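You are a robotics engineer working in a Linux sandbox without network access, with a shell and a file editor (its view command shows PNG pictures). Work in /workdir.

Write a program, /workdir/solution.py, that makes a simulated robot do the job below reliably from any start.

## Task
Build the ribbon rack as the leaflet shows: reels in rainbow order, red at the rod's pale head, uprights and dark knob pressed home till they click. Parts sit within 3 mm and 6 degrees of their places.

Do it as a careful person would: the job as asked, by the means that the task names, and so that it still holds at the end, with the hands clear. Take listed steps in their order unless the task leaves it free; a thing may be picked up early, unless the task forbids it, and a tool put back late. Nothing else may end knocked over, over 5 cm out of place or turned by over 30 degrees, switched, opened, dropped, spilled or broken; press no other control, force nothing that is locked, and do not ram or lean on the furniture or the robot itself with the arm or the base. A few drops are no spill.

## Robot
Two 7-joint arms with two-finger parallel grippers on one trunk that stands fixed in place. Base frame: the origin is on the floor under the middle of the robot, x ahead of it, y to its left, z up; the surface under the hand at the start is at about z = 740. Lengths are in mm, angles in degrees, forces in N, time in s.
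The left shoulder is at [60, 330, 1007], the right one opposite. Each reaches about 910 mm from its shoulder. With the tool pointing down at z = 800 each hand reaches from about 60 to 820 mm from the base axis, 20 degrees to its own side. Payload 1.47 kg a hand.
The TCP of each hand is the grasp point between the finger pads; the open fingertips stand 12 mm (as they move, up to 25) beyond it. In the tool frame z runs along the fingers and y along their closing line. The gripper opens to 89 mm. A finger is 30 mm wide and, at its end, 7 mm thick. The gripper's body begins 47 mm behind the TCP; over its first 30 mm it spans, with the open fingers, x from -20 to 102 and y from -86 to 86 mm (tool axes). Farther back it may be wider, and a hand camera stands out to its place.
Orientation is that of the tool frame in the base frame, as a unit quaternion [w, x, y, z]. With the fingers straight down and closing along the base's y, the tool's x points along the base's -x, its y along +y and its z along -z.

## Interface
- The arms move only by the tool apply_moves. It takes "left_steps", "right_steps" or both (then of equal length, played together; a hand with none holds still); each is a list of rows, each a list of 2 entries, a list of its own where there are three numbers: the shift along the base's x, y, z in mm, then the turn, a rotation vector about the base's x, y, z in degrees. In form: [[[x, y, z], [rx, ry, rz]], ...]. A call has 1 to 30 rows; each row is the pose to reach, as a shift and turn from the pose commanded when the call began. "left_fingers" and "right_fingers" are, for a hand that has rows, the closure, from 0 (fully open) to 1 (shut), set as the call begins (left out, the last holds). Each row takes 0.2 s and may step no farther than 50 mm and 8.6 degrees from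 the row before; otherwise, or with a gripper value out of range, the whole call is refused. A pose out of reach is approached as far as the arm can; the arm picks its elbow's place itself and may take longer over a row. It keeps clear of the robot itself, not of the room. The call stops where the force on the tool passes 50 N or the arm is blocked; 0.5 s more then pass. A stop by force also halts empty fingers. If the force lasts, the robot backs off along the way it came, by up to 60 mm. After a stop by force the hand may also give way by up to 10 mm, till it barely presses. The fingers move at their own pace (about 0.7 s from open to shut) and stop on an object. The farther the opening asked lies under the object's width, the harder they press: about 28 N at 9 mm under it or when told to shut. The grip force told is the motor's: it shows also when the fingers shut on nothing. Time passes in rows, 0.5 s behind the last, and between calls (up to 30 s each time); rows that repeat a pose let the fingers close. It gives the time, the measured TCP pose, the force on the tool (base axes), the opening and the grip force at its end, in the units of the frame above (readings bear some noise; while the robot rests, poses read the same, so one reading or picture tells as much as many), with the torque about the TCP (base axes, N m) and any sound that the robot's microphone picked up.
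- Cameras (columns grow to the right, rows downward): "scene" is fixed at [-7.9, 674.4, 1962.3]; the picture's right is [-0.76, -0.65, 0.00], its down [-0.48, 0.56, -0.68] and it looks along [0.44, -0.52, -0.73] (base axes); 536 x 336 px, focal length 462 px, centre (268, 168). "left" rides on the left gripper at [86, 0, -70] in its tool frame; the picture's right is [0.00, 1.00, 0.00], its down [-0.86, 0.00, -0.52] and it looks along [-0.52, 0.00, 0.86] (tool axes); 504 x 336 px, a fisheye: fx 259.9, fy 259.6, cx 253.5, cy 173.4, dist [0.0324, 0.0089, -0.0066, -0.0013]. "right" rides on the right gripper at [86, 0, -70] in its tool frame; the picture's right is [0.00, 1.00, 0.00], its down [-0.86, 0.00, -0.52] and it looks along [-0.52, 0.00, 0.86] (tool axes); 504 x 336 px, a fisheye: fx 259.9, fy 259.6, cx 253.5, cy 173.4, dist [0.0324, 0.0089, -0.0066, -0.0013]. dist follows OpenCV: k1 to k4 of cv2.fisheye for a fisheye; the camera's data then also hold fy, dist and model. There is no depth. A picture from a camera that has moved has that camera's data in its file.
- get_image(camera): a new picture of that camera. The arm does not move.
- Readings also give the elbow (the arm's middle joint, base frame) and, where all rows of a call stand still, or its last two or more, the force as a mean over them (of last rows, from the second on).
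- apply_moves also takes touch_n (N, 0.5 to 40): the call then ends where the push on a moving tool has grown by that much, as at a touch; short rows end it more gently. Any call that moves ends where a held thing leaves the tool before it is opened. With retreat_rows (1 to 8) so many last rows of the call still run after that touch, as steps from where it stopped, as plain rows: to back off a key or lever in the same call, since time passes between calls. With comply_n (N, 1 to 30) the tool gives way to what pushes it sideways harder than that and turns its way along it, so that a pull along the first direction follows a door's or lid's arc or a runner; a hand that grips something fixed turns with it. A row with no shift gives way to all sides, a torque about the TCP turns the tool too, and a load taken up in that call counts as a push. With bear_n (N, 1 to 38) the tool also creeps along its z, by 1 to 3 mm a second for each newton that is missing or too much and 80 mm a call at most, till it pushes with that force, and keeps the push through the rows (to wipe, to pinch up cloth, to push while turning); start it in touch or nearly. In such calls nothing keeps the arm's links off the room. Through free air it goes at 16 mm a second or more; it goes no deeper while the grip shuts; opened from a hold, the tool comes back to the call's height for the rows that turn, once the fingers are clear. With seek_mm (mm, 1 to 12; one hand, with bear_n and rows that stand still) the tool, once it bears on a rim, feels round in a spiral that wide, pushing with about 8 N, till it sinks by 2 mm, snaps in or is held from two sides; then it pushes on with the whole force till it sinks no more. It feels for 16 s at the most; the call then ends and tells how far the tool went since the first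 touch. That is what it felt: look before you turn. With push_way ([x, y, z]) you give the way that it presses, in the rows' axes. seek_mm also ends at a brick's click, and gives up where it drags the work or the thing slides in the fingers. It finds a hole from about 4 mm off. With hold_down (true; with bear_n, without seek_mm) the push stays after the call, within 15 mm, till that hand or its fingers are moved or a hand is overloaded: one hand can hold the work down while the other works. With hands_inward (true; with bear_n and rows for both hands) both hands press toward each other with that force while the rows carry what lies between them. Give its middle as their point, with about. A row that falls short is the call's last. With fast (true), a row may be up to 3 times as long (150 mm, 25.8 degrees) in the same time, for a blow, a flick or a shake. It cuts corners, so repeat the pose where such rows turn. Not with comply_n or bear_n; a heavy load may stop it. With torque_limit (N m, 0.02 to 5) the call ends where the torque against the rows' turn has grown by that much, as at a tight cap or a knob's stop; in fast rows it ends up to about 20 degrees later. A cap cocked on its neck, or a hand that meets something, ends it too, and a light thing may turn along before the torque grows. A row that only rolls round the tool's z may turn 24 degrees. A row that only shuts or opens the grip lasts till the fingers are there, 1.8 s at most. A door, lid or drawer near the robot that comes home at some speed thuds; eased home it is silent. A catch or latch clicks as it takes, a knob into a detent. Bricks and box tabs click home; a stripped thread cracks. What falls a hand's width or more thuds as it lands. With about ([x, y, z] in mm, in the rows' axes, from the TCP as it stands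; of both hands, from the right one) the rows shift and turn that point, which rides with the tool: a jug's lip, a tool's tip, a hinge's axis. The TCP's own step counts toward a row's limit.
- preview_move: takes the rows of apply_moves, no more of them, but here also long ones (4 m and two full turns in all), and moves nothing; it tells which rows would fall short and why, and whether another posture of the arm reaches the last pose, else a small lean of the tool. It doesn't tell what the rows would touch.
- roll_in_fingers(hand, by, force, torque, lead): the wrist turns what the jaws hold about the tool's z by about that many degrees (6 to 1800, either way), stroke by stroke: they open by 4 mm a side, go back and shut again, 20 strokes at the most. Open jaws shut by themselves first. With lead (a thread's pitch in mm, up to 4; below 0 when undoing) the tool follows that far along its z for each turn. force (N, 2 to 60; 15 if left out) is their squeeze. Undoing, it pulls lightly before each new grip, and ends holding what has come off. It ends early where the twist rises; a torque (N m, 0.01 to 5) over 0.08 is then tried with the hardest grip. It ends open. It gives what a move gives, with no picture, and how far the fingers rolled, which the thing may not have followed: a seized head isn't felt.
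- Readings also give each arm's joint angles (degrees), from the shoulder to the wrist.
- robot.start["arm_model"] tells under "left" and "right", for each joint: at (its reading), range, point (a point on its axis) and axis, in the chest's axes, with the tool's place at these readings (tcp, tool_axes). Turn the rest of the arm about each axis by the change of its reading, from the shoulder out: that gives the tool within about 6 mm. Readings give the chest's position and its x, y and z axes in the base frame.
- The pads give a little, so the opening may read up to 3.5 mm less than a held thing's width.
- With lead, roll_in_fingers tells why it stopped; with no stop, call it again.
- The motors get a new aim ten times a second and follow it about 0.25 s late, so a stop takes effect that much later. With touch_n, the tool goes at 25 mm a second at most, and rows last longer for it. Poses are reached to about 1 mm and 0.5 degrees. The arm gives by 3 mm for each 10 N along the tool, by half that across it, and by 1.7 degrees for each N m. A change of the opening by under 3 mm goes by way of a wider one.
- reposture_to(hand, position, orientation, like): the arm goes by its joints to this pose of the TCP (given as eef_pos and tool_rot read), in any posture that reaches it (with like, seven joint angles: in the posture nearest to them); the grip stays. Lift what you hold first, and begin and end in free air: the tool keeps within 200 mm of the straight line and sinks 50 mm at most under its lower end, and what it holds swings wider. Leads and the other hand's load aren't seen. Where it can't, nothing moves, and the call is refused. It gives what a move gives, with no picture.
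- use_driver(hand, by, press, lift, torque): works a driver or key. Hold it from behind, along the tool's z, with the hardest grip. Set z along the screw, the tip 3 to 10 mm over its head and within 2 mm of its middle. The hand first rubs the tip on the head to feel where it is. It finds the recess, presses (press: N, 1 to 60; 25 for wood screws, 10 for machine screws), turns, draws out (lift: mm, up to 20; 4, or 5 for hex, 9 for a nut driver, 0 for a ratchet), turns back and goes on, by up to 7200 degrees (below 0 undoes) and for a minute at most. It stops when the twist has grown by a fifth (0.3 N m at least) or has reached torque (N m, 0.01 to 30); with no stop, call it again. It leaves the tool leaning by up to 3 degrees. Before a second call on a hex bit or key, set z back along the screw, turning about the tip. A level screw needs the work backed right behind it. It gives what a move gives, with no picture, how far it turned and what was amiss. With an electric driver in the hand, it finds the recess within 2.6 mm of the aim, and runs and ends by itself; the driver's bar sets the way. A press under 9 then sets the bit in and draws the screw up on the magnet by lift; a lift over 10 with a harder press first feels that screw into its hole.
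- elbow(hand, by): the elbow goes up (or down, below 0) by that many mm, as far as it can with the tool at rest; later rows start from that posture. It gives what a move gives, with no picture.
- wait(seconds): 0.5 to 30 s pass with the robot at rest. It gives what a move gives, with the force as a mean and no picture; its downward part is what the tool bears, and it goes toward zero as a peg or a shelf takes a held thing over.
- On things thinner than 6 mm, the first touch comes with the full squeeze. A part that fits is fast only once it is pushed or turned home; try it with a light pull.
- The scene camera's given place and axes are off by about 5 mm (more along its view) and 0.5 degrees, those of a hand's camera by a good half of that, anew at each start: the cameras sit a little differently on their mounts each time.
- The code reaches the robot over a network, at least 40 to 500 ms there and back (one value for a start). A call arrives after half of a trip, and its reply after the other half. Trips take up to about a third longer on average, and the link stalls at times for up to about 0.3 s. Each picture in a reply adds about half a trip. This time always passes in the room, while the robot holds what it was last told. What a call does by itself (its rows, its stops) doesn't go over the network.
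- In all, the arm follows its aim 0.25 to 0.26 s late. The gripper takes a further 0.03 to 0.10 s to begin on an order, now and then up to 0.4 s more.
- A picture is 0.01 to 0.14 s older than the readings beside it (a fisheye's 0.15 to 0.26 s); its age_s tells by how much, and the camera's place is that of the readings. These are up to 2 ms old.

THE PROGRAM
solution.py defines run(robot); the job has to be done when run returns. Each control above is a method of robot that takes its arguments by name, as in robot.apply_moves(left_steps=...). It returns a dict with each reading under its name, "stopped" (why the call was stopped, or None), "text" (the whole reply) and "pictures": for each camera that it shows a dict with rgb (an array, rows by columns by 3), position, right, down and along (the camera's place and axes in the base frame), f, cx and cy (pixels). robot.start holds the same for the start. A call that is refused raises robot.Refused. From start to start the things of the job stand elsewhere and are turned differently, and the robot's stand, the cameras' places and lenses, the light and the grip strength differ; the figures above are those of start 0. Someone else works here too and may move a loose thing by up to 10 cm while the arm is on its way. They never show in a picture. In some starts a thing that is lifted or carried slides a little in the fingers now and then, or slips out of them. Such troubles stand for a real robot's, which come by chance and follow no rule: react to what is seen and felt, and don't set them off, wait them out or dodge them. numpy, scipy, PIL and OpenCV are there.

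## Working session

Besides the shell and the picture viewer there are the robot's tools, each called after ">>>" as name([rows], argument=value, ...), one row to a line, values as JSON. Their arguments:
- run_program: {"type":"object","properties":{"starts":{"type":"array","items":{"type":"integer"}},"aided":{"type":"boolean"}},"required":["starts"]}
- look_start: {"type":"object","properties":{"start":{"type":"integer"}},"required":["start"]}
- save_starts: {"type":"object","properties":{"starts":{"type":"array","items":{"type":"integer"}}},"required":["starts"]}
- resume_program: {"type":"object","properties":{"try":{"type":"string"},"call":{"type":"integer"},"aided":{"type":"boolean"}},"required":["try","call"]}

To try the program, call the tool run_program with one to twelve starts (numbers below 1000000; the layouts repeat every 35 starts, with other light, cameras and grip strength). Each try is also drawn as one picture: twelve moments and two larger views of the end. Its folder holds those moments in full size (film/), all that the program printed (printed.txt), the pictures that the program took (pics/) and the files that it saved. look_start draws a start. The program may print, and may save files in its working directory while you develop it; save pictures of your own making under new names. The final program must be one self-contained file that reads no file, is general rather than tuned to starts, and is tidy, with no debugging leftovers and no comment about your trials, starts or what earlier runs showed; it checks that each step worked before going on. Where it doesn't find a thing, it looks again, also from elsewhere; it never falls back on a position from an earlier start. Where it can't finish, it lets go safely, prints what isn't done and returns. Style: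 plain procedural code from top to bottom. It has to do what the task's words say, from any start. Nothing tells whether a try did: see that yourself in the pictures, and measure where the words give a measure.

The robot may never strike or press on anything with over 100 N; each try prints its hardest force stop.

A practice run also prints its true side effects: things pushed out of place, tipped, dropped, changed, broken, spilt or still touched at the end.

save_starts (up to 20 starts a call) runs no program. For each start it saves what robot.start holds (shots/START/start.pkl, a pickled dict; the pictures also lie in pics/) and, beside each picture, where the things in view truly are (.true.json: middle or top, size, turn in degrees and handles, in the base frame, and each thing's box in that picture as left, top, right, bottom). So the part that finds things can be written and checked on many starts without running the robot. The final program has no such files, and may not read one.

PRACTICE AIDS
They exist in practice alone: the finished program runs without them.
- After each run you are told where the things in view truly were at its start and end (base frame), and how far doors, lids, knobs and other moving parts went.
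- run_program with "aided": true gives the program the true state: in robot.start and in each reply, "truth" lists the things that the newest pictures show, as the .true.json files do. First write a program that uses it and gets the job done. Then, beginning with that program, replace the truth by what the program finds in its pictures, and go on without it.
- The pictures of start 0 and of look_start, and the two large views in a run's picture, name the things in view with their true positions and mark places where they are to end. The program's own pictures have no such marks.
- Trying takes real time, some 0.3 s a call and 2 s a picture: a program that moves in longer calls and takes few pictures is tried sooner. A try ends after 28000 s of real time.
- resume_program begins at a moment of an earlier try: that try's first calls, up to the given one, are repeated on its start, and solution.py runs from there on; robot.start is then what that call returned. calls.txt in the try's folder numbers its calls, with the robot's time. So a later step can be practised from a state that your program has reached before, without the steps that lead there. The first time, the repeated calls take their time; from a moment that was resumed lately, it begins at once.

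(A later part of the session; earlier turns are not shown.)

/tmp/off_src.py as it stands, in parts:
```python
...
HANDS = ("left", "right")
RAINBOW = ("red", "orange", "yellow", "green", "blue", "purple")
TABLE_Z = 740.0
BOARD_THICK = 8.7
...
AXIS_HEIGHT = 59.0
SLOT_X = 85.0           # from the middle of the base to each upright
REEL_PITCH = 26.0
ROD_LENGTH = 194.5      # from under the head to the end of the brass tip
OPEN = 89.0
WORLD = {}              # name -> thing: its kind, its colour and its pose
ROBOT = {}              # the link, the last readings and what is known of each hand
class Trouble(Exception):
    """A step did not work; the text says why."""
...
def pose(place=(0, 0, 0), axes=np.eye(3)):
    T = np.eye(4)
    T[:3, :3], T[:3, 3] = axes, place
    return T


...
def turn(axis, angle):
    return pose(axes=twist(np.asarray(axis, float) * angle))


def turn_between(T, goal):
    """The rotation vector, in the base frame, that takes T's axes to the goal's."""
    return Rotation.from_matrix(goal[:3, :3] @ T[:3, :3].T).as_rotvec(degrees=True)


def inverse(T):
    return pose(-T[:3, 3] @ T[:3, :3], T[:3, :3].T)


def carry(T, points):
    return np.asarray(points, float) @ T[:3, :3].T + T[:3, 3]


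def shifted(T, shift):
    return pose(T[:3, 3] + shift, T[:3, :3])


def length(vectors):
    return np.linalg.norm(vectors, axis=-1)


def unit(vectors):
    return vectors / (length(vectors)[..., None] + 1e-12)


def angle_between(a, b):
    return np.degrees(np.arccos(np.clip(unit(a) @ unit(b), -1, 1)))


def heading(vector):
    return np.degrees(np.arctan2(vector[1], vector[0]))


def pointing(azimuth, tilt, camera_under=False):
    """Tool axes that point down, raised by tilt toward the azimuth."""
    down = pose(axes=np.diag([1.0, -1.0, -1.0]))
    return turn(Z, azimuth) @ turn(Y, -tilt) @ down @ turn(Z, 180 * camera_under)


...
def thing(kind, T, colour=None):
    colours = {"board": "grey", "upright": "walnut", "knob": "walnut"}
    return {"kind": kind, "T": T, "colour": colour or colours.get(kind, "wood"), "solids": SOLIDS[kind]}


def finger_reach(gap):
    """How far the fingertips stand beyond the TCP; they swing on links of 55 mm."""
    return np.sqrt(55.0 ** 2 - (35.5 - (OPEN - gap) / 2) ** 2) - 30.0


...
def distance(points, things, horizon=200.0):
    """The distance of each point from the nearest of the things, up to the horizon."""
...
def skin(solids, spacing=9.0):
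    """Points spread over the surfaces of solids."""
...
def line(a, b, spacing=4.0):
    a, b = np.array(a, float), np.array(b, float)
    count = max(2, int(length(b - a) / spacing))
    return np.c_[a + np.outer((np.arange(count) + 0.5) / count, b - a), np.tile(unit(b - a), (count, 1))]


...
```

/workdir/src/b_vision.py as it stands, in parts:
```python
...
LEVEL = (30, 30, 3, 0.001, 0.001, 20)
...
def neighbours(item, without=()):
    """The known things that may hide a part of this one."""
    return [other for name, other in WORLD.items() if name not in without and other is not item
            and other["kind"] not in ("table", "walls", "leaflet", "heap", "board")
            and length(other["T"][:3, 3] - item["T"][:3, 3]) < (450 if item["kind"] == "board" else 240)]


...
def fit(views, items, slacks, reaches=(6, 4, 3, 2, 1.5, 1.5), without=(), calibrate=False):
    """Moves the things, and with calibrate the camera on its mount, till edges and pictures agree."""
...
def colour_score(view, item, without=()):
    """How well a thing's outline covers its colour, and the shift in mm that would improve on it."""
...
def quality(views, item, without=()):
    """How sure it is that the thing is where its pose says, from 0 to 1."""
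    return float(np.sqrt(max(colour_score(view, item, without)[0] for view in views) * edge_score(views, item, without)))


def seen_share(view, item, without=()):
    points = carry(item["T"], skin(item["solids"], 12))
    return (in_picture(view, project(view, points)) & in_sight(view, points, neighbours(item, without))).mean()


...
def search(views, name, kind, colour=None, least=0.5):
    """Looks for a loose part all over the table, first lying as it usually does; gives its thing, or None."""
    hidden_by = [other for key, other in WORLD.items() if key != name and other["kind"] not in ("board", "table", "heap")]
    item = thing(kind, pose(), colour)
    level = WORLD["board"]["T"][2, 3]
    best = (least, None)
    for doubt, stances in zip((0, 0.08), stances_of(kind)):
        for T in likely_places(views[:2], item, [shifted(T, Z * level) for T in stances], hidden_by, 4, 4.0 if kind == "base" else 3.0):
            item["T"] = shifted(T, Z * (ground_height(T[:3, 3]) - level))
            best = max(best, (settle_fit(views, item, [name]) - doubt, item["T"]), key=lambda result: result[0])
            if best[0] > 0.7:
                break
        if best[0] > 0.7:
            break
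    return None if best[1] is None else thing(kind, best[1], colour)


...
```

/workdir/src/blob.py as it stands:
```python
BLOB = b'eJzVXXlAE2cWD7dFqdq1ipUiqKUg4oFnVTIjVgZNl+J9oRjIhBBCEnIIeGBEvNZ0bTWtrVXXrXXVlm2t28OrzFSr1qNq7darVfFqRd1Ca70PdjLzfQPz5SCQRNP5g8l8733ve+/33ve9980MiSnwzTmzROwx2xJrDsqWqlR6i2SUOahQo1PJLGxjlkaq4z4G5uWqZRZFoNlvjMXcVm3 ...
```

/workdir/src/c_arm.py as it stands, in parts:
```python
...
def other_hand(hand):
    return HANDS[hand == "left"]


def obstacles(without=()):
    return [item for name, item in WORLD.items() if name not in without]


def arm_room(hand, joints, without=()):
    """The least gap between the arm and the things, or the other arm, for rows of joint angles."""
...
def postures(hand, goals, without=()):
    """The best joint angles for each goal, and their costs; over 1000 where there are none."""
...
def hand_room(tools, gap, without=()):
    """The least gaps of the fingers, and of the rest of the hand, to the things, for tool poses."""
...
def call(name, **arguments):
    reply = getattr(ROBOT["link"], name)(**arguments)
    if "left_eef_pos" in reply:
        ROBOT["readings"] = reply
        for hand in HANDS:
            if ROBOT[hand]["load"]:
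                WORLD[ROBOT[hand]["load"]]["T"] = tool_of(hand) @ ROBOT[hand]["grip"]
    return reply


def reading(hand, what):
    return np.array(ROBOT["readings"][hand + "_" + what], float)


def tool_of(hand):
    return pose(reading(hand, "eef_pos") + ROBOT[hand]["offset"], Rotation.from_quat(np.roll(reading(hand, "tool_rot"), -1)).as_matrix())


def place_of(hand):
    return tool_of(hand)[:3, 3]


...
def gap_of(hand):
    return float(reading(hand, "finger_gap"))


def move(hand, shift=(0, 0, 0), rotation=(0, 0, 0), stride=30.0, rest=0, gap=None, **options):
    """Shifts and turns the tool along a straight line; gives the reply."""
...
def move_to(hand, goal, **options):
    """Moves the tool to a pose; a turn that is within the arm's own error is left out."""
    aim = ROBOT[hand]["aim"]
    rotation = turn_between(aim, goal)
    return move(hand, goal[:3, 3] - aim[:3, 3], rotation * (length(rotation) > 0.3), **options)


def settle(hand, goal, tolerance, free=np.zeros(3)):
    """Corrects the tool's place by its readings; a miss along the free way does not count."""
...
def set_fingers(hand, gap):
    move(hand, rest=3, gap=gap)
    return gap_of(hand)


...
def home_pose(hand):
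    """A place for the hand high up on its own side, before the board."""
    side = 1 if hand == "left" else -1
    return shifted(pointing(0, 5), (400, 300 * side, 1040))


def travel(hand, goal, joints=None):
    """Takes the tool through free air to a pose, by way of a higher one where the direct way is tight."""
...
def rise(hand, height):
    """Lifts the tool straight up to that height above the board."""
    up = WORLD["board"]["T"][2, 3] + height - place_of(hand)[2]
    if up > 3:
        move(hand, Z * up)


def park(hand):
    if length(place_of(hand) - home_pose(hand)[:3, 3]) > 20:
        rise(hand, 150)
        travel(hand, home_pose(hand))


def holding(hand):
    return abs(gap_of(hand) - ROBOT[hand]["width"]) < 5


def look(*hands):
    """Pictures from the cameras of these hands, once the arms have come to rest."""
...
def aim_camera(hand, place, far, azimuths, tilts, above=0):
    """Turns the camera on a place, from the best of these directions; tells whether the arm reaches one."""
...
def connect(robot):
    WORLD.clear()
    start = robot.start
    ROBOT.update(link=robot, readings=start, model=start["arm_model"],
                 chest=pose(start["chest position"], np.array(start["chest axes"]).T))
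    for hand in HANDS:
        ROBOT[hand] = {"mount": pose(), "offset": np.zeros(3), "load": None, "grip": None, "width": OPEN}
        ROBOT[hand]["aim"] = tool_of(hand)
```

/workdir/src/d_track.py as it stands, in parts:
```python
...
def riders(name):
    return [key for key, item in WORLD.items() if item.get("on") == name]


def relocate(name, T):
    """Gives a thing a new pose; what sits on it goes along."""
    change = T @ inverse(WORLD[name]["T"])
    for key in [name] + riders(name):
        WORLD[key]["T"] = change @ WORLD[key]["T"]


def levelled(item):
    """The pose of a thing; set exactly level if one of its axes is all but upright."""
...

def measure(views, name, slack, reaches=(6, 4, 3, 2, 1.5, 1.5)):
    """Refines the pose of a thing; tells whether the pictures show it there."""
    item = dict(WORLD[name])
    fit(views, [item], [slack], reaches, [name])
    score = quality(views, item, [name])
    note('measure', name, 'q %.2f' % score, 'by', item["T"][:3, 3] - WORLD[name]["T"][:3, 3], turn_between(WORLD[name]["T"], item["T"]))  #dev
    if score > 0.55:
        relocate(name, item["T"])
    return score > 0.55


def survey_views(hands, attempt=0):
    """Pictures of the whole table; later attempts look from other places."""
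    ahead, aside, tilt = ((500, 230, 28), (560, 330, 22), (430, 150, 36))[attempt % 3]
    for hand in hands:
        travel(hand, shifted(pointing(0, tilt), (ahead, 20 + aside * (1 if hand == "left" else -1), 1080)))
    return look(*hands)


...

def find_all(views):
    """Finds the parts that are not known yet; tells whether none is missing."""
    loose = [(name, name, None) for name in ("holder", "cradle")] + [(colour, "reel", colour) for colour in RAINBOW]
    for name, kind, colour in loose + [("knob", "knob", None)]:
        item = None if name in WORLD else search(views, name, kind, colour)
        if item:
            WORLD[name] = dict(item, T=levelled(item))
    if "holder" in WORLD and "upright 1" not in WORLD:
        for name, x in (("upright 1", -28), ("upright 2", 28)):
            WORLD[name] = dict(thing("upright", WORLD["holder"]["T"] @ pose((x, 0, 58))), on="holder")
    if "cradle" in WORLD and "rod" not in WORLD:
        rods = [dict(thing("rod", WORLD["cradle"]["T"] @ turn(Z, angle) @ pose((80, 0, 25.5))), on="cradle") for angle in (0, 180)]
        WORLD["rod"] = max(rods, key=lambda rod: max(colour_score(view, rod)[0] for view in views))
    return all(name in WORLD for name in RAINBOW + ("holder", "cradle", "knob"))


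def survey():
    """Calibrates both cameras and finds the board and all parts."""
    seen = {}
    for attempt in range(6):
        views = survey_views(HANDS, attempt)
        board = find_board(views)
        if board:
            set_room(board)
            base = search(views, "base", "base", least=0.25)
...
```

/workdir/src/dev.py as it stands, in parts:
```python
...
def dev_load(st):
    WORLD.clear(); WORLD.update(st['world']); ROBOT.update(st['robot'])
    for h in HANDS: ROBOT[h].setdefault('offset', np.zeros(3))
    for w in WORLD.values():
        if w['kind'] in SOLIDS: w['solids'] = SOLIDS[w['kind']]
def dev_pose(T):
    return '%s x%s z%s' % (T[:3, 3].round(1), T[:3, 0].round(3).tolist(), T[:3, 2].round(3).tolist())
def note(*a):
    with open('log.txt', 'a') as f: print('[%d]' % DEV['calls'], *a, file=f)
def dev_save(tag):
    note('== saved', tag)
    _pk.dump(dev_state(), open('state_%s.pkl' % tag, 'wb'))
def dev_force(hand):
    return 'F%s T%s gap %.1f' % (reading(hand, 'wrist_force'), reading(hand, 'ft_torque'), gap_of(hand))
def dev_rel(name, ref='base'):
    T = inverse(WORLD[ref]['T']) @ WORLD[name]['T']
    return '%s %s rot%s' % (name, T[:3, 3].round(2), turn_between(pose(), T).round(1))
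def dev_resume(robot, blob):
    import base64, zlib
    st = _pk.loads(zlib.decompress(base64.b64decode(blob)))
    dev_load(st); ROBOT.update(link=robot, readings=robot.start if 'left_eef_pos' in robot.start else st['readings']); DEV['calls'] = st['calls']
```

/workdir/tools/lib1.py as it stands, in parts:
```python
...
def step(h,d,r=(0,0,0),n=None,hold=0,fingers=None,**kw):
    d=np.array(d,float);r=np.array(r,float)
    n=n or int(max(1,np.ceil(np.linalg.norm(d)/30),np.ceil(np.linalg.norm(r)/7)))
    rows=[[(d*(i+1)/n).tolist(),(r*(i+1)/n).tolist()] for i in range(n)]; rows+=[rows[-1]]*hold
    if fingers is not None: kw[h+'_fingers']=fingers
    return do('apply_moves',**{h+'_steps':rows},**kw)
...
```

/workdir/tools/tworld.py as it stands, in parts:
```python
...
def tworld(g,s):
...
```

```bash
cd /workdir; cp -r src /tmp/src_bak1; python3 - <<'E'
def sub(p,a,b):
    s=open(p).read(); assert a in s,(p,a); open(p,'w').write(s.replace(a,b))
# ---- arm
sub('src/c_arm.py','''    reply = getattr(ROBOT["link"], name)(**arguments)
''','''    reply = getattr(ROBOT["link"], name)(**arguments)
    sounds = [line for line in reply["text"].splitlines() if line.startswith("heard")]
    ROBOT["clicks"] += any("snap" in sound or "click" in sound for sound in sounds)
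''')
sub('src/c_arm.py','''model=start["arm_model"],
''','''model=start["arm_model"], clicks=0,
''')
sub('src/dev.py',"    for h in HANDS: ROBOT[h].setdefault('offset', np.zeros(3))\n","    for h in HANDS: ROBOT[h].setdefault('offset', np.zeros(3))\n    ROBOT.setdefault('clicks', 0)\n")
# ---- track
s=open('src/d_track.py').read()
a=s.index('def measure('); b=s.index('def survey_views')
s=s[:a]+'''def best_fit(views, name, starts, slack, reaches, enough):
    """Fits a thing from one pose after another, till a fit is good enough; gives the best and its quality."""
    known, results = WORLD[name]["T"], []
    for start in starts:
        item = dict(WORLD[name], T=start)
        fit(views, [item], [slack], reaches, [name])
        score = quality(views, item, [name])
        strangeness = 0.002 * (length(item["T"][:3, 3] - known[:3, 3]) + length(turn_between(known, item["T"])))
        results.append((score - strangeness, score, item["T"]))
        if score > enough:
            break
    _, score, T = max(results, key=lambda result: result[0])
    note('fit', name, 'q %.2f' % score, len(results), 'by', T[:3, 3] - known[:3, 3], turn_between(known, T))  #dev
    return T, score


def measure(views, name, slack, shifts=(), least=0.55):
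    """Refines the pose of a thing, also from these shifts along its x; tells whether the pictures show it there."""
    starts = [WORLD[name]["T"] @ pose(X * shift) for shift in (0,) + shifts]
    T, score = best_fit(views, name, starts, slack, (4, 3, 2, 1.5) if shifts else (6, 4, 3, 2, 1.5, 1.5), 0.72)
    if score > least:
        relocate(name, T)
    return score > least


'''+s[b:]
a=s.index('def find_all('); b=s.index('def survey():')
s=s[:a]+'''def find_all(views):
    """Finds the parts that are not known yet; tells whether none is missing."""
    loose = [(name, name, None) for name in ("holder", "cradle")] + [(colour, "reel", colour) for colour in RAINBOW]
    for name, kind, colour in loose + [("knob", "knob", None)]:
        item = None if name in WORLD else search(views, name, kind, colour)
        if item:
            WORLD[name] = dict(item, T=levelled(item))
    if "holder" in WORLD and "upright 1" not in WORLD:
        for name, x in (("upright 1", -28), ("upright 2", 28)):
            WORLD[name] = dict(thing("upright", WORLD["holder"]["T"] @ pose((x, 0, 58))), on="holder")
    if "cradle" in WORLD and "rod" not in WORLD:
        rods = [dict(thing("rod", WORLD["cradle"]["T"] @ turn(Z, angle) @ pose((80, 0, 25.5))), on="cradle") for angle in (0, 180)]
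        WORLD["rod"] = max(rods, key=lambda rod: max(colour_score(view, rod)[0] for view in views))
    return all(name in WORLD for name in RAINBOW + ("holder", "cradle", "knob"))


'''+s[b:]
s+='''

def find_again(views, name):
    """Looks for a thing that has been moved or dropped; tells whether it is found."""
    item, carried = WORLD[name], riders(name)
    aside = {key: WORLD.pop(key) for key in carried}
    found = search(views, name, item["kind"], item["colour"], 0.3 if carried else 0.5)
    WORLD.update(aside)
    if found:
        def agreement(T):
            relocate(name, T)
            return sum(colour_score(view, WORLD[key])[0] for key in carried for view in views) + 0.01 * T[1, 0]

        turns = (0, 180) if item["kind"] in ("base", "holder", "cradle") else (0,)
        relocate(name, max((levelled(found) @ turn(Z, angle) for angle in turns), key=agreement))
        item.pop("on", None)
        note('found again', name, dev_pose(item["T"]))  #dev
    return bool(found)


def take_stock(wanted):
    """Looks over the table again, from several places if need be, till the wanted things are found."""
    hands = [hand for hand in HANDS if not ROBOT[hand]["load"]]
    held = [ROBOT[hand]["load"] for hand in HANDS]
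    names = [name for name, item in WORLD.items() if name not in held and item.get("on") != "base"
             and item["kind"] not in ("board", "table", "leaflet", "walls", "heap")]
    views = []
    for attempt in range(4):
        views = survey_views(hands, attempt) + views[:2]
        for name in sorted(names, key=lambda name: "on" in WORLD[name]):
            item = WORLD[name]
            clear = [view for view in views if seen_share(view, item) > 0.4]
            if clear and not item.get("lost"):
                item["lost"] = not measure(clear, name, (2, 2, 2, 0.5, 0.5, 0.5), least=0.4)
            if item.get("lost"):
                item["lost"] = not find_again(views, name)
        if not any(WORLD[name].get("lost") for name in wanted):
            return
    raise Trouble("the %s is nowhere to be seen" % " and ".join(name for name in wanted if WORLD[name].get("lost")))
'''
open('src/d_track.py','w').write(s)
sub('src/b_vision.py','''    return [other for name, other in WORLD.items() if name not in without and other is not item
''','''    return [other for name, other in WORLD.items() if name not in without and other is not item and not other.get("lost")
''')
sub('src/b_vision.py','''    hidden_by = [other for key, other in WORLD.items() if key != name and other["kind"] not in ("board", "table", "heap")]''',
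'''    hidden_by = [other for key, other in WORLD.items()
                 if key != name and not other.get("lost") and other["kind"] not in ("board", "table", "heap")]''')
sub('src/c_arm.py','if name not in without]\n\n\ndef arm_room','if name not in without and not item.get("lost")]\n\n\ndef arm_room')
E
cat > src/e_grasp.py <<'E'


# ---------------------------------------------------------------- taking and carrying parts

def grips_of(kind):
    """The ways to hold a part in its place on the rack: tool pose in the part's frame, width, cost.

    The later ones of each kind are for a part that lies in an unusual way.
    """
    def tool(azimuth, tilt, camera_under, place):
        return shifted(pointing(azimuth, tilt, camera_under), place)

    either = (False, True)
    if kind == "base":
        return [(tool(azimuth, tilt, False, (x, 0, 47 + tilt / 8)), 44, tilt / 15 + abs(x) / 8)
                for azimuth in (0, 180) for tilt in (0, 15, 30) for x in (0, -25, 25)]
    if kind == "upright":
        return ([(tool(azimuth, tilt, under, (0, 0, 11 + tilt / 10)), 12, tilt / 15 + 2 * (not under))
                 for azimuth in (90, -90) for tilt in (0, 12, 24) for under in either]
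                + [(tool(90 + 90 * side, tilt, True, (22.6 * side, 0, z)), 42, 40 + z)
                   for side in (-1, 1) for tilt in (38, 44) for z in (-4, 6)])
    if kind == "reel":
        return ([(turn(X, lean) @ tool(0, 40, True, (-15.5 - shallow, 0, 8)), 56, abs(lean) / 5 + shallow)
                 for lean in (0, -7, 7, -14, 14) for shallow in (0, 4)]
                + [(tool(0, 0, under, (-5, 0, 14)), 56, 15) for under in either])
    if kind == "knob":
        return ([(turn(X, lean) @ tool(0, 40, True, (-21, 0, 11)), 30, abs(lean) / 10) for lean in (0, -15, 15, -30, 30)]
                + [(tool(0, 0, under, (-8, 0, 17)), 30, 15) for under in either])
    return [(turn(X, lean) @ tool(180, tilt, False, (-46, 0, z)), 10, abs(lean) / 10 + abs(tilt - 30) / 10 + z - 13)
            for lean in (0, -15, 15) for tilt in (45, 30, 15) for z in (13, 19)]


def symmetries_of(kind):
    flips = [pose(), turn(Z, 180)] if kind in ("base", "upright", "reel") else [pose()]
    return [flip @ turn(X, roll) for flip in flips for roll in range(0, 360, 360 if kind in ("base", "upright") else 10)]


def way_out(tool):
    """Up, as nearly as the fingers can go without moving sideways."""
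    return unit(Z - tool[:3, 1] * tool[2, 1])


def room_cost(tools, gaps, without):
    """The cost of a tight fit of the hand at these poses; over 1000 where it would hit something."""
    cost = np.zeros(len(tools))
    for gap in gaps:
        fingers, hand = hand_room(tools, gap, without)
        loose = hand_room(tools, gap, list(without) + ["board", "table", "base", "holder", "cradle"])[0]
        cost = np.maximum(cost, 1000 * (np.minimum(fingers, hand - 2) < 0.8) + np.maximum(0, 12 - hand) ** 2 / 8
                          + np.maximum(0, 7 - loose) ** 2 / 3 + np.maximum(0, 2.4 - fingers) * 4)
    return cost


def goal_costs(hand, kind, goals, without):
    """For each grip of a kind of part, the cost of holding it at the goals."""
    grips = grips_of(kind)
    costs = np.array([cost for _, _, cost in grips], float)
    for goal in goals:
        ends = [goal @ grip for grip, _, _ in grips]
        costs += postures(hand, ends, without + ["other arm"])[1]
        costs += [room_cost([end], [width + 8], without)[0] for end, (_, width, _) in zip(ends, grips)]
    return costs


def plan_grasp(name, goals, hands):
    """The best way to take the part where it lies and bring it to the goals: cost, hand, grip, width, tool pose, joints."""
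    item, best = WORLD[name], (1000,)
    grips = grips_of(item["kind"])
    for hand, handicap in hands.items():
        if handicap + 2 > best[0]:
            continue
        end_costs = goal_costs(hand, item["kind"], goals, [name]) + handicap
        for k in np.argsort(end_costs):
            if end_costs[k] + 2 > best[0]:
                break
            grip, width, _ = grips[k]
            tools = [item["T"] @ symmetry @ grip for symmetry in symmetries_of(item["kind"])]
            tools = [tool for tool in tools if tool[2, 2] < -0.3]
            if not tools:
                continue
            costs = np.maximum(room_cost(tools, [width, width + 16], [name]),
                               room_cost([shifted(tool, 25 * way_out(tool)) for tool in tools], [width + 16], [name]))
            tools, costs = [tool for tool, cost in zip(tools, costs) if cost < 1000], costs[costs < 1000]
            if tools:
                joints, reach_costs = postures(hand, tools, [name])
                costs += reach_costs + end_costs[k]
                if costs.min() < best[0]:
                    best = (costs.min(), hand, grip, width, tools[costs.argmin()], joints[costs.argmin()])
    note('plan', name, '%.1f' % best[0], best[1:2], best[3:4])  #dev
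    return best


def take(name, goals, hands):
    """Picks a part up, unless it is held already; gives the hand that holds it."""
    for hand in HANDS:
        if ROBOT[hand]["load"] == name:
            return hand
    plan = plan_grasp(name, goals, hands)
    if plan[0] > 25 and any([park(hand) for hand in HANDS]):
        plan = plan_grasp(name, goals, hands)
    if plan[0] >= 1000:
        raise Trouble("no hand can take the %s where it lies" % name)
    _, hand, grip, width, tool, joints = plan
    WORLD[name]["T"] = tool @ inverse(grip)
    travel(hand, shifted(tool, 60 * way_out(tool)), joints)
    set_fingers(hand, width + 16)
    if not measure(look(hand), name, (5, 5, 5, 0.3, 0.3, 0.3), least=0.5):
        raise Trouble("the %s is not where it was" % name)
    tool = WORLD[name]["T"] @ grip
    move_to(hand, shifted(tool, 30 * way_out(tool)))
    move_to(hand, shifted(tool, 1.5 * way_out(tool)), touch_n=6)
    if length(place_of(hand) - tool[:3, 3]) > 6:
        raise Trouble("the fingers met something on the way to the %s" % name)
    settle(hand, tool, 1.3)
    if abs(set_fingers(hand, max(0, width - 14)) - width + 1) > 3.5:
        raise Trouble("the fingers missed the %s" % name)
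    held = inverse(tool_of(hand)) @ WORLD[name]["T"]
    held[1, 3] = inverse(grip)[1, 3]    # the fingers bring the part to their middle
    ROBOT[hand].update(load=name, grip=held, width=gap_of(hand), origin=(WORLD[name]["T"], WORLD[name].pop("on", None)))
    note('closed', dev_force(hand), tool_of(hand)[:3, 3] - tool[:3, 3])  #dev
    move(hand, 85 * way_out(tool), stride=15)
    check_hold(hand)
    return hand


def check_hold(hand):
    if not holding(hand):
        raise Trouble("the %s left the fingers" % ROBOT[hand]["load"])


def tool_for(hand, goal):
    """The tool pose that brings the load to the goal."""
    return goal @ inverse(ROBOT[hand]["grip"])


def measure_load(hand, views):
    """Measures how the part lies in the fingers; it may have slid or turned there."""
    check_hold(hand)
    name, tool = ROBOT[hand]["load"], tool_of(hand)
    known = WORLD[name]["T"]
    ways = [-way_out(tool), tool[:3, 2], unit(tool[:3, 2] - tool[:3, 0]), unit(tool[:3, 2] + tool[:3, 0])]
    starts = [known] + [shifted(known, way * far) for way in ways for far in (7, 14, 21)]
    starts += [tool @ turn(Y, angle) @ inverse(tool) @ known for angle in (4, -4, 8, -8, 16, -16, 25, -25)]
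    T, score = best_fit(views, name, starts, (8, 8, 8, 5, 5, 5), (8, 5, 3, 2, 1.5, 1.5), 0.67)
    if score < 0.5:
        raise Trouble("the %s cannot be made out in the fingers" % name)
    WORLD[name]["T"], ROBOT[hand]["grip"] = T, inverse(tool) @ T


def press(hand, way, force, far=0.0, **options):
    """Presses the load on along the way, across a gap of about that far."""
    move(hand, rest=min(29, 3 + int(far / 2.8)), bear_n=force, push_way=way.tolist(), **options)
    note('press', force, dev_rel(ROBOT[hand]["load"]), dev_force(hand))  #dev
    check_hold(hand)


def release(hand, on, wider):
    """Opens the fingers by that much; the part now sits on the named thing, or on the table."""
    name = ROBOT[hand]["load"]
    ROBOT[hand]["load"] = None
    if on:
        WORLD[name]["on"] = on
    set_fingers(hand, ROBOT[hand]["width"] + wider)


def put_down(hand, goal, on=None):
    """Sets the load down at the goal, by feel, and lifts the hand off it."""
    travel(hand, tool_for(hand, shifted(goal, Z * 60)))
    move_to(hand, tool_for(hand, shifted(goal, Z * 35)), touch_n=6)
    settle(hand, tool_for(hand, shifted(goal, Z * 35)), 0.8, Z)
    press(hand, -Z, 8, 45)
    release(hand, on, 16)
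    move(hand, 70 * way_out(tool_of(hand)))
E
cat > src/f_job.py <<'E'


# ---------------------------------------------------------------- the steps of the leaflet

HEAD_X = SLOT_X + 6                 # where the rod's head meets its upright
MOUTH_X = HEAD_X + ROD_LENGTH       # where the head is as the tip comes to the first hole
KNOB_X = HEAD_X - ROD_LENGTH + 1
LAST_FREE_X = 14.0                  # a reel set down farther on would bring the hand's camera on the near upright


def spot(x, up=0.0):
    """A pose on the rod's line of the rack, or above it."""
    return WORLD["base"]["T"] @ pose((x, 0, AXIS_HEIGHT + up))


def on_rack(name):
    """Where a part is, along the rack's axes, from the middle of the rod's line."""
    return carry(inverse(spot(0)), WORLD[name]["T"][:3, 3])


def along_rack():
    return WORLD["base"]["T"][:3, 0]


def reel_place(name):
    return REEL_PITCH * (2.5 - RAINBOW.index(name))


def watch(hand, x, up, swings):
    """Points a hand's camera at the rack, from its own side, so many degrees off the rod's line."""
    side = 1 if hand == "left" else -1
    azimuths = [heading(-side * along_rack()) + side * swing for swing in swings]
    if gap_of(hand) < 80:
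        set_fingers(hand, OPEN)
    if not aim_camera(hand, spot(x, up)[:3, 3], 215, azimuths, (55, 45), 18):
        raise Trouble("the %s hand cannot look at the rack" % hand)


def look_at_rack():
    """Both cameras measure the base, and then a part in the fingers, if there is one; gives the pictures."""
    views = look(*HANDS)
    busy = [hand for hand in HANDS if ROBOT[hand]["load"]]
    for hand in busy:
        check_hold(hand)
    if not measure(views, "base", LEVEL):
        raise Trouble("the base is not where it was")
    for hand in busy:
        measure_load(hand, views)
    return views


def line_up(hand, goal, way):
    """Brings the load to the goal till it is on the line through it."""
    move_to(hand, tool_for(hand, goal), touch_n=6)
    settle(hand, tool_for(hand, goal), 0.55, way)
    check_hold(hand)


def check_room(hand, goal):
    """After a slide in the fingers, the hand may no longer fit where the load has to go."""
    if np.min(hand_room([tool_for(hand, goal)], gap_of(hand), [ROBOT[hand]["load"]])) < 0.3:
        raise Trouble("the %s lies badly in the fingers" % ROBOT[hand]["load"])


def site_cost(T):
    """How hard the hardest step would be for the arms with the base at this pose."""
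    parts = [name for name, item in WORLD.items() if item["kind"] in ("base", "upright", "reel", "rod", "knob")]
    jobs = (("left", "upright", -SLOT_X), ("right", "reel", LAST_FREE_X), ("left", "rod", MOUTH_X + 15), ("right", "knob", KNOB_X - 25))
    return max(goal_costs(hand, kind, [T @ pose((x, 0, AXIS_HEIGHT))], parts).min() for hand, kind, x in jobs)


def free_places(name, stances):
    """Poses on the board where the thing has room, each with a cost for crowding and for the way there."""
    item, board = WORLD[name], WORLD["board"]["T"]
    points, found = skin(item["solids"], 15), []
    others = obstacles([name, "board", "table"])
    for stance in stances:
        for x in range(-200, 201, 20):
            for y in range(-100, 121, 20):
                T = board @ pose((x, y, 0)) @ stance
                placed = carry(T, points)
                room = distance(placed, others, 40.0).min()
                if room > 12 and (np.abs(carry(inverse(board), placed)[:, :2]) < (355, 165)).all():
                    found.append(((40 - room) ** 2 / 40 + length(T[:3, 3] - item["T"][:3, 3]) / 60, T))
    return found


def set_base():
    """Leaves the base where it stands level and both arms can work on it; else moves it to such a place."""
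    base = WORLD["base"]
    if base["T"][1, 0] < 0 and not any(ROBOT[hand]["load"] for hand in HANDS):
        base["T"] = base["T"] @ turn(Z, 180)
    stands = angle_between(base["T"][:3, 2], Z) < 1 and abs(base["T"][2, 3] - WORLD["board"]["T"][2, 3]) < 3
    if stands and site_cost(base["T"]) < 60:
        return
    sites = [(cost + length(T[:2, 3] - (640, 50)) / 25 + angle_between(T[:3, 0], Y) / 10, T)
             for cost, T in free_places("base", [turn(Z, angle) for angle in (0, -15, 15)])]
    sites = [(cost + site_cost(T), T) for cost, T in sorted(sites, key=lambda site: site[0])[:5]]
    cost, goal = min(sites, key=lambda site: site[0], default=(1000, None))
    note('site', cost, dev_pose(goal))  #dev
    if cost >= 1000:
        raise Trouble("there is no free place for the base")
    hand = take("base", [goal], {"left": 0, "right": 0})
    put_down(hand, goal)
    base["T"] = goal
    watch(other_hand(hand), 0, 0, (35, 20, 50))
    look_at_rack()
    park(hand)


def fit_upright(name, x):
    """Presses an upright into its slot till it clicks."""
    hand = take(name, [spot(x)], {"left": 0, "right": 25})
    watch(other_hand(hand), x, 20, (35, 20, 50))
    travel(hand, tool_for(hand, spot(x, 65)))
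    look_at_rack()
    check_room(hand, spot(x))
    move_to(hand, tool_for(hand, spot(x, 36)))
    clicks = ROBOT["clicks"]
    line_up(hand, spot(x, 19), Z)
    press(hand, -Z, 16, seek_mm=3)
    if ROBOT["clicks"] == clicks and on_rack(name)[2] < 8:
        press(hand, -Z, 26, 10)
    if ROBOT["clicks"] == clicks:
        raise Trouble("the %s did not click into its slot" % name)
    release(hand, "base", 18)
    WORLD[name]["T"] = spot(x, 1)
    move(hand, Z * 70)
    measure(look_at_rack(), name, (3, 3, 3, 2, 2, 2))
    note(dev_rel(name))  #dev
    check_place(name, x)


def check_place(name, x):
    """Raises Trouble unless the part, as last measured, is at its place on the rack."""
    askew = angle_between(WORLD[name]["T"][:3, 0], along_rack())
    if length(on_rack(name) - (x, 0, 0.5)) > 3 or min(askew, 180 - askew) > 6:
        raise Trouble("the %s is not at its place" % name)


def measure_reels(views):
    """Measures how far along the trough the reels stand; tells whether the pictures show them all."""
    names = [name for name in RAINBOW[::-1] if WORLD[name].get("on") == "base"]
    missed = [name for name in names if not measure(views, name, (3, 0.2, 0.3, 0.001, 0.3, 0.3), (-3, 3, -6), 0.5)]
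    note('reels', np.array([on_rack(name)[0] for name in names[::-1]]), missed)  #dev
    return not missed


def set_reel(name):
    """Stands a reel in the trough; the first two are pushed to their places by the next."""
    number = RAINBOW.index(name)
    final = min(LAST_FREE_X, reel_place(name) + 1)
    hand = take(name, [spot(final)], {"right": 0})
    watch("left", -20, 45, (35, 20, 50))
    travel(hand, tool_for(hand, spot(final - 10 * (number < 3), 80)))
    measure_reels(look_at_rack()[:1])
    check_room(hand, spot(final - 1))
    before = on_rack(RAINBOW[number - 1])[0] if number else final + 28.5
    x = max(before - 28.5, (before - 12.5 - (SLOT_X - 6)) / 2)
    line_up(hand, spot(x, 62), Z)
    press(hand, -Z, 8, 62)
    if on_rack(name)[2] > 3.5:
        raise Trouble("the %s reel did not go down into the trough" % name)
    if 0 < number < 5:
        move(hand, Z * 3)
        if final - x > 4:
            move_to(hand, tool_for(hand, spot(final - 3, 2.5)), touch_n=8)
        settle(hand, tool_for(hand, spot(final, 2)), 0.8, Z)
        press(hand, -Z, 5)
    x = on_rack(name)[0]
    for other in RAINBOW[number::-1]:
        x = max(x + 25 * (other != name), on_rack(other)[0])
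        WORLD[other]["T"] = spot(x)
    release(hand, "base", 13)
    move(hand, Z * 85)
    if not measure(look("left", hand), name, (3, 1, 1, 0.001, 1, 1), (-3, 3), 0.45):
        WORLD[name].pop("on")
        raise Trouble("the %s reel does not stand in the trough" % name)


def start_rod():
    """Threads the rod as far as the fingers can hold it."""
    if WORLD["rod"].get("on") == "base":
        return
    hand = take("rod", [spot(MOUTH_X + 15), spot(MOUTH_X - 112)], {"left": 0})
    watch("right", 115, 5, (60, 45, 75))
    travel(hand, tool_for(hand, spot(MOUTH_X + 15, 55)))
    look_at_rack()
    check_room(hand, spot(MOUTH_X - 115))
    move_to(hand, tool_for(hand, spot(MOUTH_X + 12, 0.5)))
    look_at_rack()
    try:
        line_up(hand, spot(MOUTH_X + 4, 0.4), along_rack())
        press(hand, -along_rack(), 4, 50)
        look_at_rack()
        if on_rack("rod")[0] > MOUTH_X - 20 or length(on_rack("rod")[1:]) > 4:
            raise Trouble("the rod did not go into the upright's hole")
        for _ in range(3):
            if not move_to(hand, tool_for(hand, spot(MOUTH_X - 115, 0.3)), touch_n=5)["stopped"]:
                break
        check_hold(hand)
        if on_rack("rod")[0] > MOUTH_X - 105:
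            raise Trouble("the rod sticks in the reels")
    except Trouble:
        if holding(hand):
            move(hand, along_rack() * (MOUTH_X + 15 - on_rack("rod")[0]), stride=10)
        raise
    note(dev_rel("rod"), dev_force(hand))  #dev
    release(hand, "base", 40)


def fingertips_at(x):
    """The pose of the left tool that has the leading edge of its shut fingertips at x on the rod's line."""
    axes = (WORLD["base"]["T"] @ pointing(180, 30))[:3, :3]
    return pose(spot(x)[:3, 3] - axes @ (15, 0, finger_reach(0)), axes)


def measure_rod(views):
    if not measure(views, "rod", (3, 1, 1, 0.001, 0.5, 0.5), (4, -4, 9, 15), 0.45):
        raise Trouble("the rod cannot be made out in the rack")
    note(dev_rel("rod"))  #dev


def push_rod_home():
    """Pushes the rod on by its head till that meets the upright."""
    behind = fingertips_at(on_rack("rod")[0] + 16 + 14)
    if length(place_of("left") - spot(on_rack("rod")[0] - 46)[:3, 3]) > 35:
        watch("right", 115, 5, (60, 45, 75))
        travel("left", shifted(behind, Z * 60))
    elif gap_of("left") < 40:
        set_fingers("left", 50)
    move_to("left", behind)
    set_fingers("left", 0)
    move_to("left", fingertips_at(HEAD_X + 16), touch_n=6)
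    tips = carry(inverse(spot(0)) @ tool_of("left"), (15, 0, finger_reach(0)))
    WORLD["rod"]["T"] = spot(min(on_rack("rod")[0], max(HEAD_X, tips[0] - 16)), 0.5)
    move("left", along_rack() * 20 + Z * 20)
    measure_rod(look_at_rack())
    move("left", Z * 60)
    if on_rack("rod")[0] > HEAD_X + 2.5:
        raise Trouble("the rod did not go all the way through")


def fit_knob():
    """Presses the knob on the rod's tip till it clicks, while the left fingertips back the rod's head."""
    hand = take("knob", [spot(KNOB_X), spot(KNOB_X - 25)], {"right": 0})
    watch("left", -100, 25, (70, 55, 85))
    travel(hand, tool_for(hand, spot(KNOB_X - 30, 45)))
    look_at_rack()
    check_room(hand, spot(KNOB_X))
    set_fingers("left", 0)
    travel("left", shifted(fingertips_at(HEAD_X + 16 + 25), Z * 60))
    move_to("left", fingertips_at(HEAD_X + 16 + 8))
    move_to("left", fingertips_at(HEAD_X + 16), touch_n=3)
    clicks = ROBOT["clicks"]
    try:
        move_to(hand, tool_for(hand, spot(KNOB_X - 22, 0.5)))
        line_up(hand, spot(KNOB_X - 14, 0.5), along_rack())
        press(hand, along_rack(), 14, seek_mm=3)
        if ROBOT["clicks"] == clicks:
            press(hand, along_rack(), 22, 10)
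        if ROBOT["clicks"] > clicks:
            release(hand, "base", 20)
            WORLD["knob"]["T"] = spot(KNOB_X + 1, 0.5)
    finally:
        move(hand, -along_rack() * 28, stride=14)
        move("left", along_rack() * 20 + Z * 20)
    if ROBOT["clicks"] == clicks:
        raise Trouble("the knob did not click on the rod")
    move(hand, Z * 60)
    move("left", Z * 60)


def spread_reels():
    """Slides reels that the rod has dragged along back to their places; the fingers take two at a time."""
    watch("right", 0, 15, (65, 50, 80))
    above = WORLD["base"]["T"] @ pointing(180, 0)
    travel("left", pose(spot(40, 95)[:3, 3], above[:3, :3]))
    set_fingers("left", 70)
    for _ in range(8):
        seen = measure_reels(look_at_rack())
        short = np.array([reel_place(name) - on_rack(name)[0] for name in RAINBOW])
        if np.abs(short).max() < 1.8 and seen:
            return
        if np.abs(short).max() < 1.8:
            raise Trouble("not all reels can be made out on the rod")
        way = np.sign(short[np.abs(short).argmax()])
        number = np.flatnonzero(short * way > min(2.3, np.abs(short).max() - 0.5))[-1 if way > 0 else 0]
        grip = pose(spot(on_rack(RAINBOW[number])[0] + 15 * way, 16)[:3, 3], above[:3, :3])
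        move_to("left", shifted(grip, Z * 25))
        move_to("left", grip, touch_n=6)
        settle("left", grip, 0.8, along_rack())
        set_fingers("left", 50)
        goal = shifted(tool_of("left"), along_rack() * (short[number] + 0.4 * way))
        move("left", along_rack() * (short[number] + 0.4 * way))
        for _ in range(3):
            rest = (goal[:3, 3] - place_of("left")) @ along_rack()
            if rest * way > 0.6:
                move("left", along_rack() * 0.8 * rest)
        note('slid', RAINBOW[number], short[number], (goal[:3, 3] - place_of("left")), dev_force("left"))  #dev
        set_fingers("left", 70)
        move("left", Z * 80)
    raise Trouble("the reels do not stay at their places")


def check_rack():
    """Looks at both ends of the finished rack."""
    watch("left", 70, 15, (65, 50, 80))
    watch("right", -70, 15, (65, 50, 80))
    views = look_at_rack()
    measure_rod(views)
    measure_reels(views)
    for name in ("upright 1", "upright 2", "knob"):
        if not measure(views, name, (2, 1, 1, 1, 1, 1), least=0.35):
            raise Trouble("the %s cannot be made out on the rack" % name)
        note(dev_rel(name))  #dev
    places = {"upright 1": -SLOT_X, "upright 2": SLOT_X, "rod": HEAD_X + 1, "knob": KNOB_X + 1}
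    for name, x in list(places.items()) + [(name, reel_place(name)) for name in RAINBOW]:
        check_place(name, x)
E
cat > src/g_run.py <<'E'


# ---------------------------------------------------------------- the job

def recover(part, again):
    """Gets the hands clear after a trouble and finds the things again; a load that failed twice is put back."""
    for hand in HANDS:
        load = ROBOT[hand]["load"]
        if load and not holding(hand):
            WORLD[load]["lost"], ROBOT[hand]["load"] = True, None
        elif not load and 5 < gap_of(hand) < OPEN - 12 and reading(hand, "grip_force") > 5:
            set_fingers(hand, gap_of(hand) + 12)
        rise(hand, 150)
        if ROBOT[hand]["load"] and again:
            put_down(hand, *ROBOT[hand]["origin"])
        if not ROBOT[hand]["load"]:
            set_fingers(hand, OPEN)
    take_stock(["base", part])


def persist(part, step, *arguments):
    """Does a step, in up to five tries."""
    had_load = False
    for attempt in range(5):
        try:
            if attempt:
                loaded = any(ROBOT[hand]["load"] for hand in HANDS)
                again, had_load = loaded and had_load, loaded and not had_load
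                recover(part, again)
            return step(*arguments)
        except (Trouble, ROBOT["link"].Refused) as trouble:
            last = trouble
            print("Trouble with the %s: %s" % (part, trouble))
            note('TROUBLE', part, trouble)  #dev
    raise Trouble(str(last))


def clear_hands():
    """Sets down what is still held and takes both hands away."""
    for hand in HANDS:
        try:
            if ROBOT[hand]["load"] and holding(hand):
                rise(hand, 150)
                put_down(hand, *ROBOT[hand]["origin"])
            ROBOT[hand]["load"] = None
            park(hand)
        except (Trouble, ROBOT["link"].Refused) as trouble:
            print("The %s hand is not clear: %s" % (hand, trouble))


def run(robot):
    connect(robot)
    steps = [("base", set_base), ("upright 2", fit_upright, "upright 2", SLOT_X), ("upright 1", fit_upright, "upright 1", -SLOT_X)]
    steps += [(name, set_reel, name) for name in RAINBOW]
    steps += [("rod", start_rod), ("rod", push_rod_home), ("knob", fit_knob), ("base", spread_reels), ("base", check_rack)]
    try:
        if "BLOB" in globals():  #dev
            dev_resume(robot, BLOB); steps = steps[len(steps) - ROBOT["left_over"]:]  #dev
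        else:  #dev
            survey()  #dev
        #final survey()
        while steps:
            ROBOT["left_over"] = len(steps); dev_save('s%02d' % (14 - len(steps)))  #dev
            persist(*steps[0])
            steps.pop(0)
        print("The ribbon rack is built.")
    except (Trouble, robot.Refused) as trouble:
        print("Not done: %s; %s." % (", ".join("%s (%s)" % (step[1].__name__, step[0]) for step in steps), trouble))
    clear_hands()
    dev_report()  #dev
E
python3 - <<'E'
def sub(p,a,b):
    s=open(p).read(); assert a in s,(p,a); open(p,'w').write(s.replace(a,b))
sub('/workdir/src/c_arm.py','''def park(hand):
    if length(place_of(hand) - home_pose(hand)[:3, 3]) > 20:
        rise(hand, 150)
        travel(hand, home_pose(hand))
''','''def park(hand):
    """Takes a hand out of the way; tells whether it had to move."""
    away = length(place_of(hand) - home_pose(hand)[:3, 3]) > 20
    if away:
        rise(hand, 150)
        travel(hand, home_pose(hand))
    return away
''')
sub('/workdir/src/c_arm.py','''    up = WORLD["board"]["T"][2, 3] + height - place_of(hand)[2]''','''    up = TABLE_Z + BOARD_THICK + height - place_of(hand)[2]''')
open('/workdir/src/dev.py','a').write('''
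def dev_report():
    note('END', ROBOT['readings'].get('clock'), 'cpu %.0f' % _tm.process_time())
''')
E
grep -n "heard" runs/014*/log.txt | head -3
```

```text
177:[289]    <289 apply_moves the right tool went since the first touch: [1.0, 9.2, 1.2] | heard: snap | stopped in row 4 (right hand): it sank and bears again, or is held from two sides; the commanded pose is now the measured one || 
```

```bash
cd /workdir; cat > tools/ed.py <<'E'
def sub(p,a,b):
    p='/workdir/src/'+p; s=open(p).read(); assert s.count(a)==1,(p,s.count(a),a); open(p,'w').write(s.replace(a,b))
def func(p,name,new):
    """replace a top-level function"""
    import re
    p='/workdir/src/'+p; s=open(p).read(); m=re.search(r'^def %s\(.*?(?=^\S|\Z)'%name,s,re.S|re.M); assert m,name
    m2=re.compile(r'\n\n\n(?=\S)|\Z').search(s,m.start())
    open(p,'w').write(s[:m.start()]+new.strip('\n')+(s[m2.start():] if m2.group() else '\n'))
E
python3 - <<'E'
import sys; sys.path.insert(0,'tools')
from ed import *
sub('c_arm.py','if name not in without and not item.get("lost")]\n\n\ndef arm_room','if name not in without]\n\n\ndef arm_room')
sub('g_run.py','''            WORLD[load]["lost"], ROBOT[hand]["load"] = True, None
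''','''            WORLD[load].update(lost=True, T=pose())
            ROBOT[hand]["load"] = None
''')
sub('e_grasp.py','''    plan = plan_grasp(name, goals, hands)
    if plan[0] > 25''','''    if WORLD[name].get("lost"):
        raise Trouble("the %s is not where it was" % name)
    plan = plan_grasp(name, goals, hands)
    if plan[0] > 25''')
sub('f_job.py','measure(look("left", hand), name','measure(look("left"), name')
func('f_job.py','fit_upright','''
def fit_upright(name, x):
    """Presses an upright into its slot till it clicks."""
    if WORLD[name].get("on") != "base":
        hand = take(name, [spot(x)], {"left": 0, "right": 25})
        watch(other_hand(hand), x, 20, (35, 20, 50))
        travel(hand, tool_for(hand, spot(x, 65)))
        look_at_rack()
        check_room(hand, spot(x))
        move_to(hand, tool_for(hand, spot(x, 36)))
        clicks = ROBOT["clicks"]
        line_up(hand, spot(x, 19), Z)
        press(hand, -Z, 16, seek_mm=3)
        if ROBOT["clicks"] == clicks and on_rack(name)[2] < 8:
            press(hand, -Z, 26, 10)
        if ROBOT["clicks"] == clicks:
            raise Trouble("the %s did not click into its slot" % name)
        release(hand, "base", 18)
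        WORLD[name]["T"] = spot(x, 1)
        move(hand, Z * 70)
    measure(look_at_rack(), name, (3, 3, 3, 2, 2, 2))
    note(dev_rel(name))  #dev
    check_place(name, x)
''')
sub('f_job.py','''    release(hand, "base", 40)
''','''    release(hand, "base", 40)
    move_to(hand, fingertips_at(on_rack("rod")[0] + 16 + 14))
''')
sub('f_job.py','''    if length(place_of("left") - spot(on_rack("rod")[0] - 46)[:3, 3]) > 35:
        watch("right", 115, 5, (60, 45, 75))
        travel("left", shifted(behind, Z * 60))
    elif gap_of("left") < 40:
        set_fingers("left", 50)
    move_to("left", behind)
''','''    if length(place_of("left") - behind[:3, 3]) > 10:
        watch("right", 115, 5, (60, 45, 75))
        travel("left", shifted(behind, Z * 60))
        measure_rod(look_at_rack())
        move_to("left", fingertips_at(on_rack("rod")[0] + 16 + 14), touch_n=6)
''')
func('f_job.py','spread_reels','''
def best_slide(places):
    """Between which two reels to grip, and how far to slide them, to bring the row closest to its places."""
    wanted, options = np.array([reel_place(name) for name in RAINBOW]), []
    for joint in range(7):
        for shift in np.arange(-8, 8.1, 0.5):
            new = places.copy()
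            new[max(joint - 1, 0):joint + 1] += shift
            for i in range(joint - 2, -1, -1):
                new[i] = max(new[i], new[i + 1] + 25) if shift > 0 else new[i]
            for i in range(joint + 1, 6):
                new[i] = min(new[i], new[i - 1] - 25) if shift < 0 else new[i]
            options.append((((new - wanted) ** 4).sum(), joint, shift))
    _, joint, shift = min(options)
    return places[joint] + 12.5 if joint < 6 else places[5] - 12.5, shift


def spread_reels():
    """Slides reels that the rod has dragged along back to their places."""
    watch("right", 0, 15, (65, 50, 80))
    axes = (WORLD["base"]["T"] @ pointing(180, 0))[:3, :3]
    travel("left", pose(spot(40, 95)[:3, 3], axes))
    set_fingers("left", 70)
    for _ in range(8):
        if not measure_reels(look_at_rack()):
            raise Trouble("not all reels can be made out on the rod")
        places = np.array([on_rack(name)[0] for name in RAINBOW])
        if np.abs(places - [reel_place(name) for name in RAINBOW]).max() < 1.8:
            return
        x, shift = best_slide(places)
        grip = pose(spot(x, 16)[:3, 3], axes)
        move_to("left", shifted(grip, Z * 25))
        move_to("left", grip, touch_n=6)
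        settle("left", grip, 0.8, along_rack())
        set_fingers("left", 50)
        goal = place_of("left") + along_rack() * shift
        for _ in range(4):
            rest = (goal - place_of("left")) @ along_rack()
            if rest * np.sign(shift) > 0.5:
                move("left", along_rack() * 0.8 * rest)
        note('slid', x, shift, goal - place_of("left"), dev_force("left"))  #dev
        set_fingers("left", 70)
        move("left", Z * 80)
    raise Trouble("the reels do not stay at their places")
''')
E
cat > tools/build.sh <<'E'
#!/bin/bash
# dev build: build.sh [blob.py]
cd /workdir/src; cat a_shapes.py b_vision.py c_arm.py dev.py d_track.py e_grasp.py f_job.py g_run.py "$@" > ../solution.py; python3 -m py_compile ../solution.py; rm -rf ../__pycache__
E
tools/build.sh
cat > /tmp/a.py <<'E'
import sys; sys.path.insert(0,'/workdir/tools')
from tworld import *
g=load('d_track.py','e_grasp.py','f_job.py'); globals().update({k:v for k,v in g.items() if k not in('load',)})
g['note']=print
import time
def take(name,goals,hands):
    p=plan_grasp(name,goals,hands); raise Trouble()
g['take']=take
for s in (5,14,17,33,9,0,18):
    tworld(g,s); t=time.time()
    if s==9: WORLD['base']['T']=WORLD['base']['T']@turn(X,8)
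    print(s,WORLD['base']['T'][:2,3])
    try: set_base()
    except Trouble as e: print(e)
    print('%.1fs'%(time.time()-t))
print(best_slide(np.array([58.5,33.5,8.5,-16.5,-41.5,-66.5])),best_slide(np.array([61,36,11,-14,-39,-65.])),best_slide(np.array([65,39,10,-15,-40,-65.])))
E
python3 /tmp/a.py
```

```text
5 [659.  28.]
site 4.582946122462086 [643.  100.  748.7] x[0.0, 1.0, 0.0] z[0.0, 0.0, 1.0]
plan base 0.9 ('left',) (44,)

7.4s
14 [578.  73.]
site 2.5315796651586613 [643.   53.  748.7] x[0.0, 1.0, 0.0] z[0.0, 0.0, 1.0]
plan base 0.9 ('left',) (44,)

6.7s
17 [654.   2.]
site 2.12128325806147 [643.   50.  748.7] x[0.0, 1.0, 0.0] z[0.0, 0.0, 1.0]
plan base 0.9 ('left',) (44,)

5.6s
33 [598.  84.]
site 2.2404391923582714 [643.   50.  748.7] x[0.0, 1.0, 0.0] z[0.0, 0.0, 1.0]
plan base 0.8 ('left',) (44,)

5.8s
9 [445. 246.]
site 9.238929533555062 [683.   70.  748.7] x[0.0, 1.0, 0.0] z[0.0, 0.0, 1.0]
plan base 1.3 ('left',) (44,)

5.5s
0 [710. -48.]
1.0s
18 [688. 208.]
0.6s
(np.float64(-29.0), np.float64(4.5)) (np.float64(23.5), np.float64(3.0)) (np.float64(-2.5), np.float64(2.5))
```

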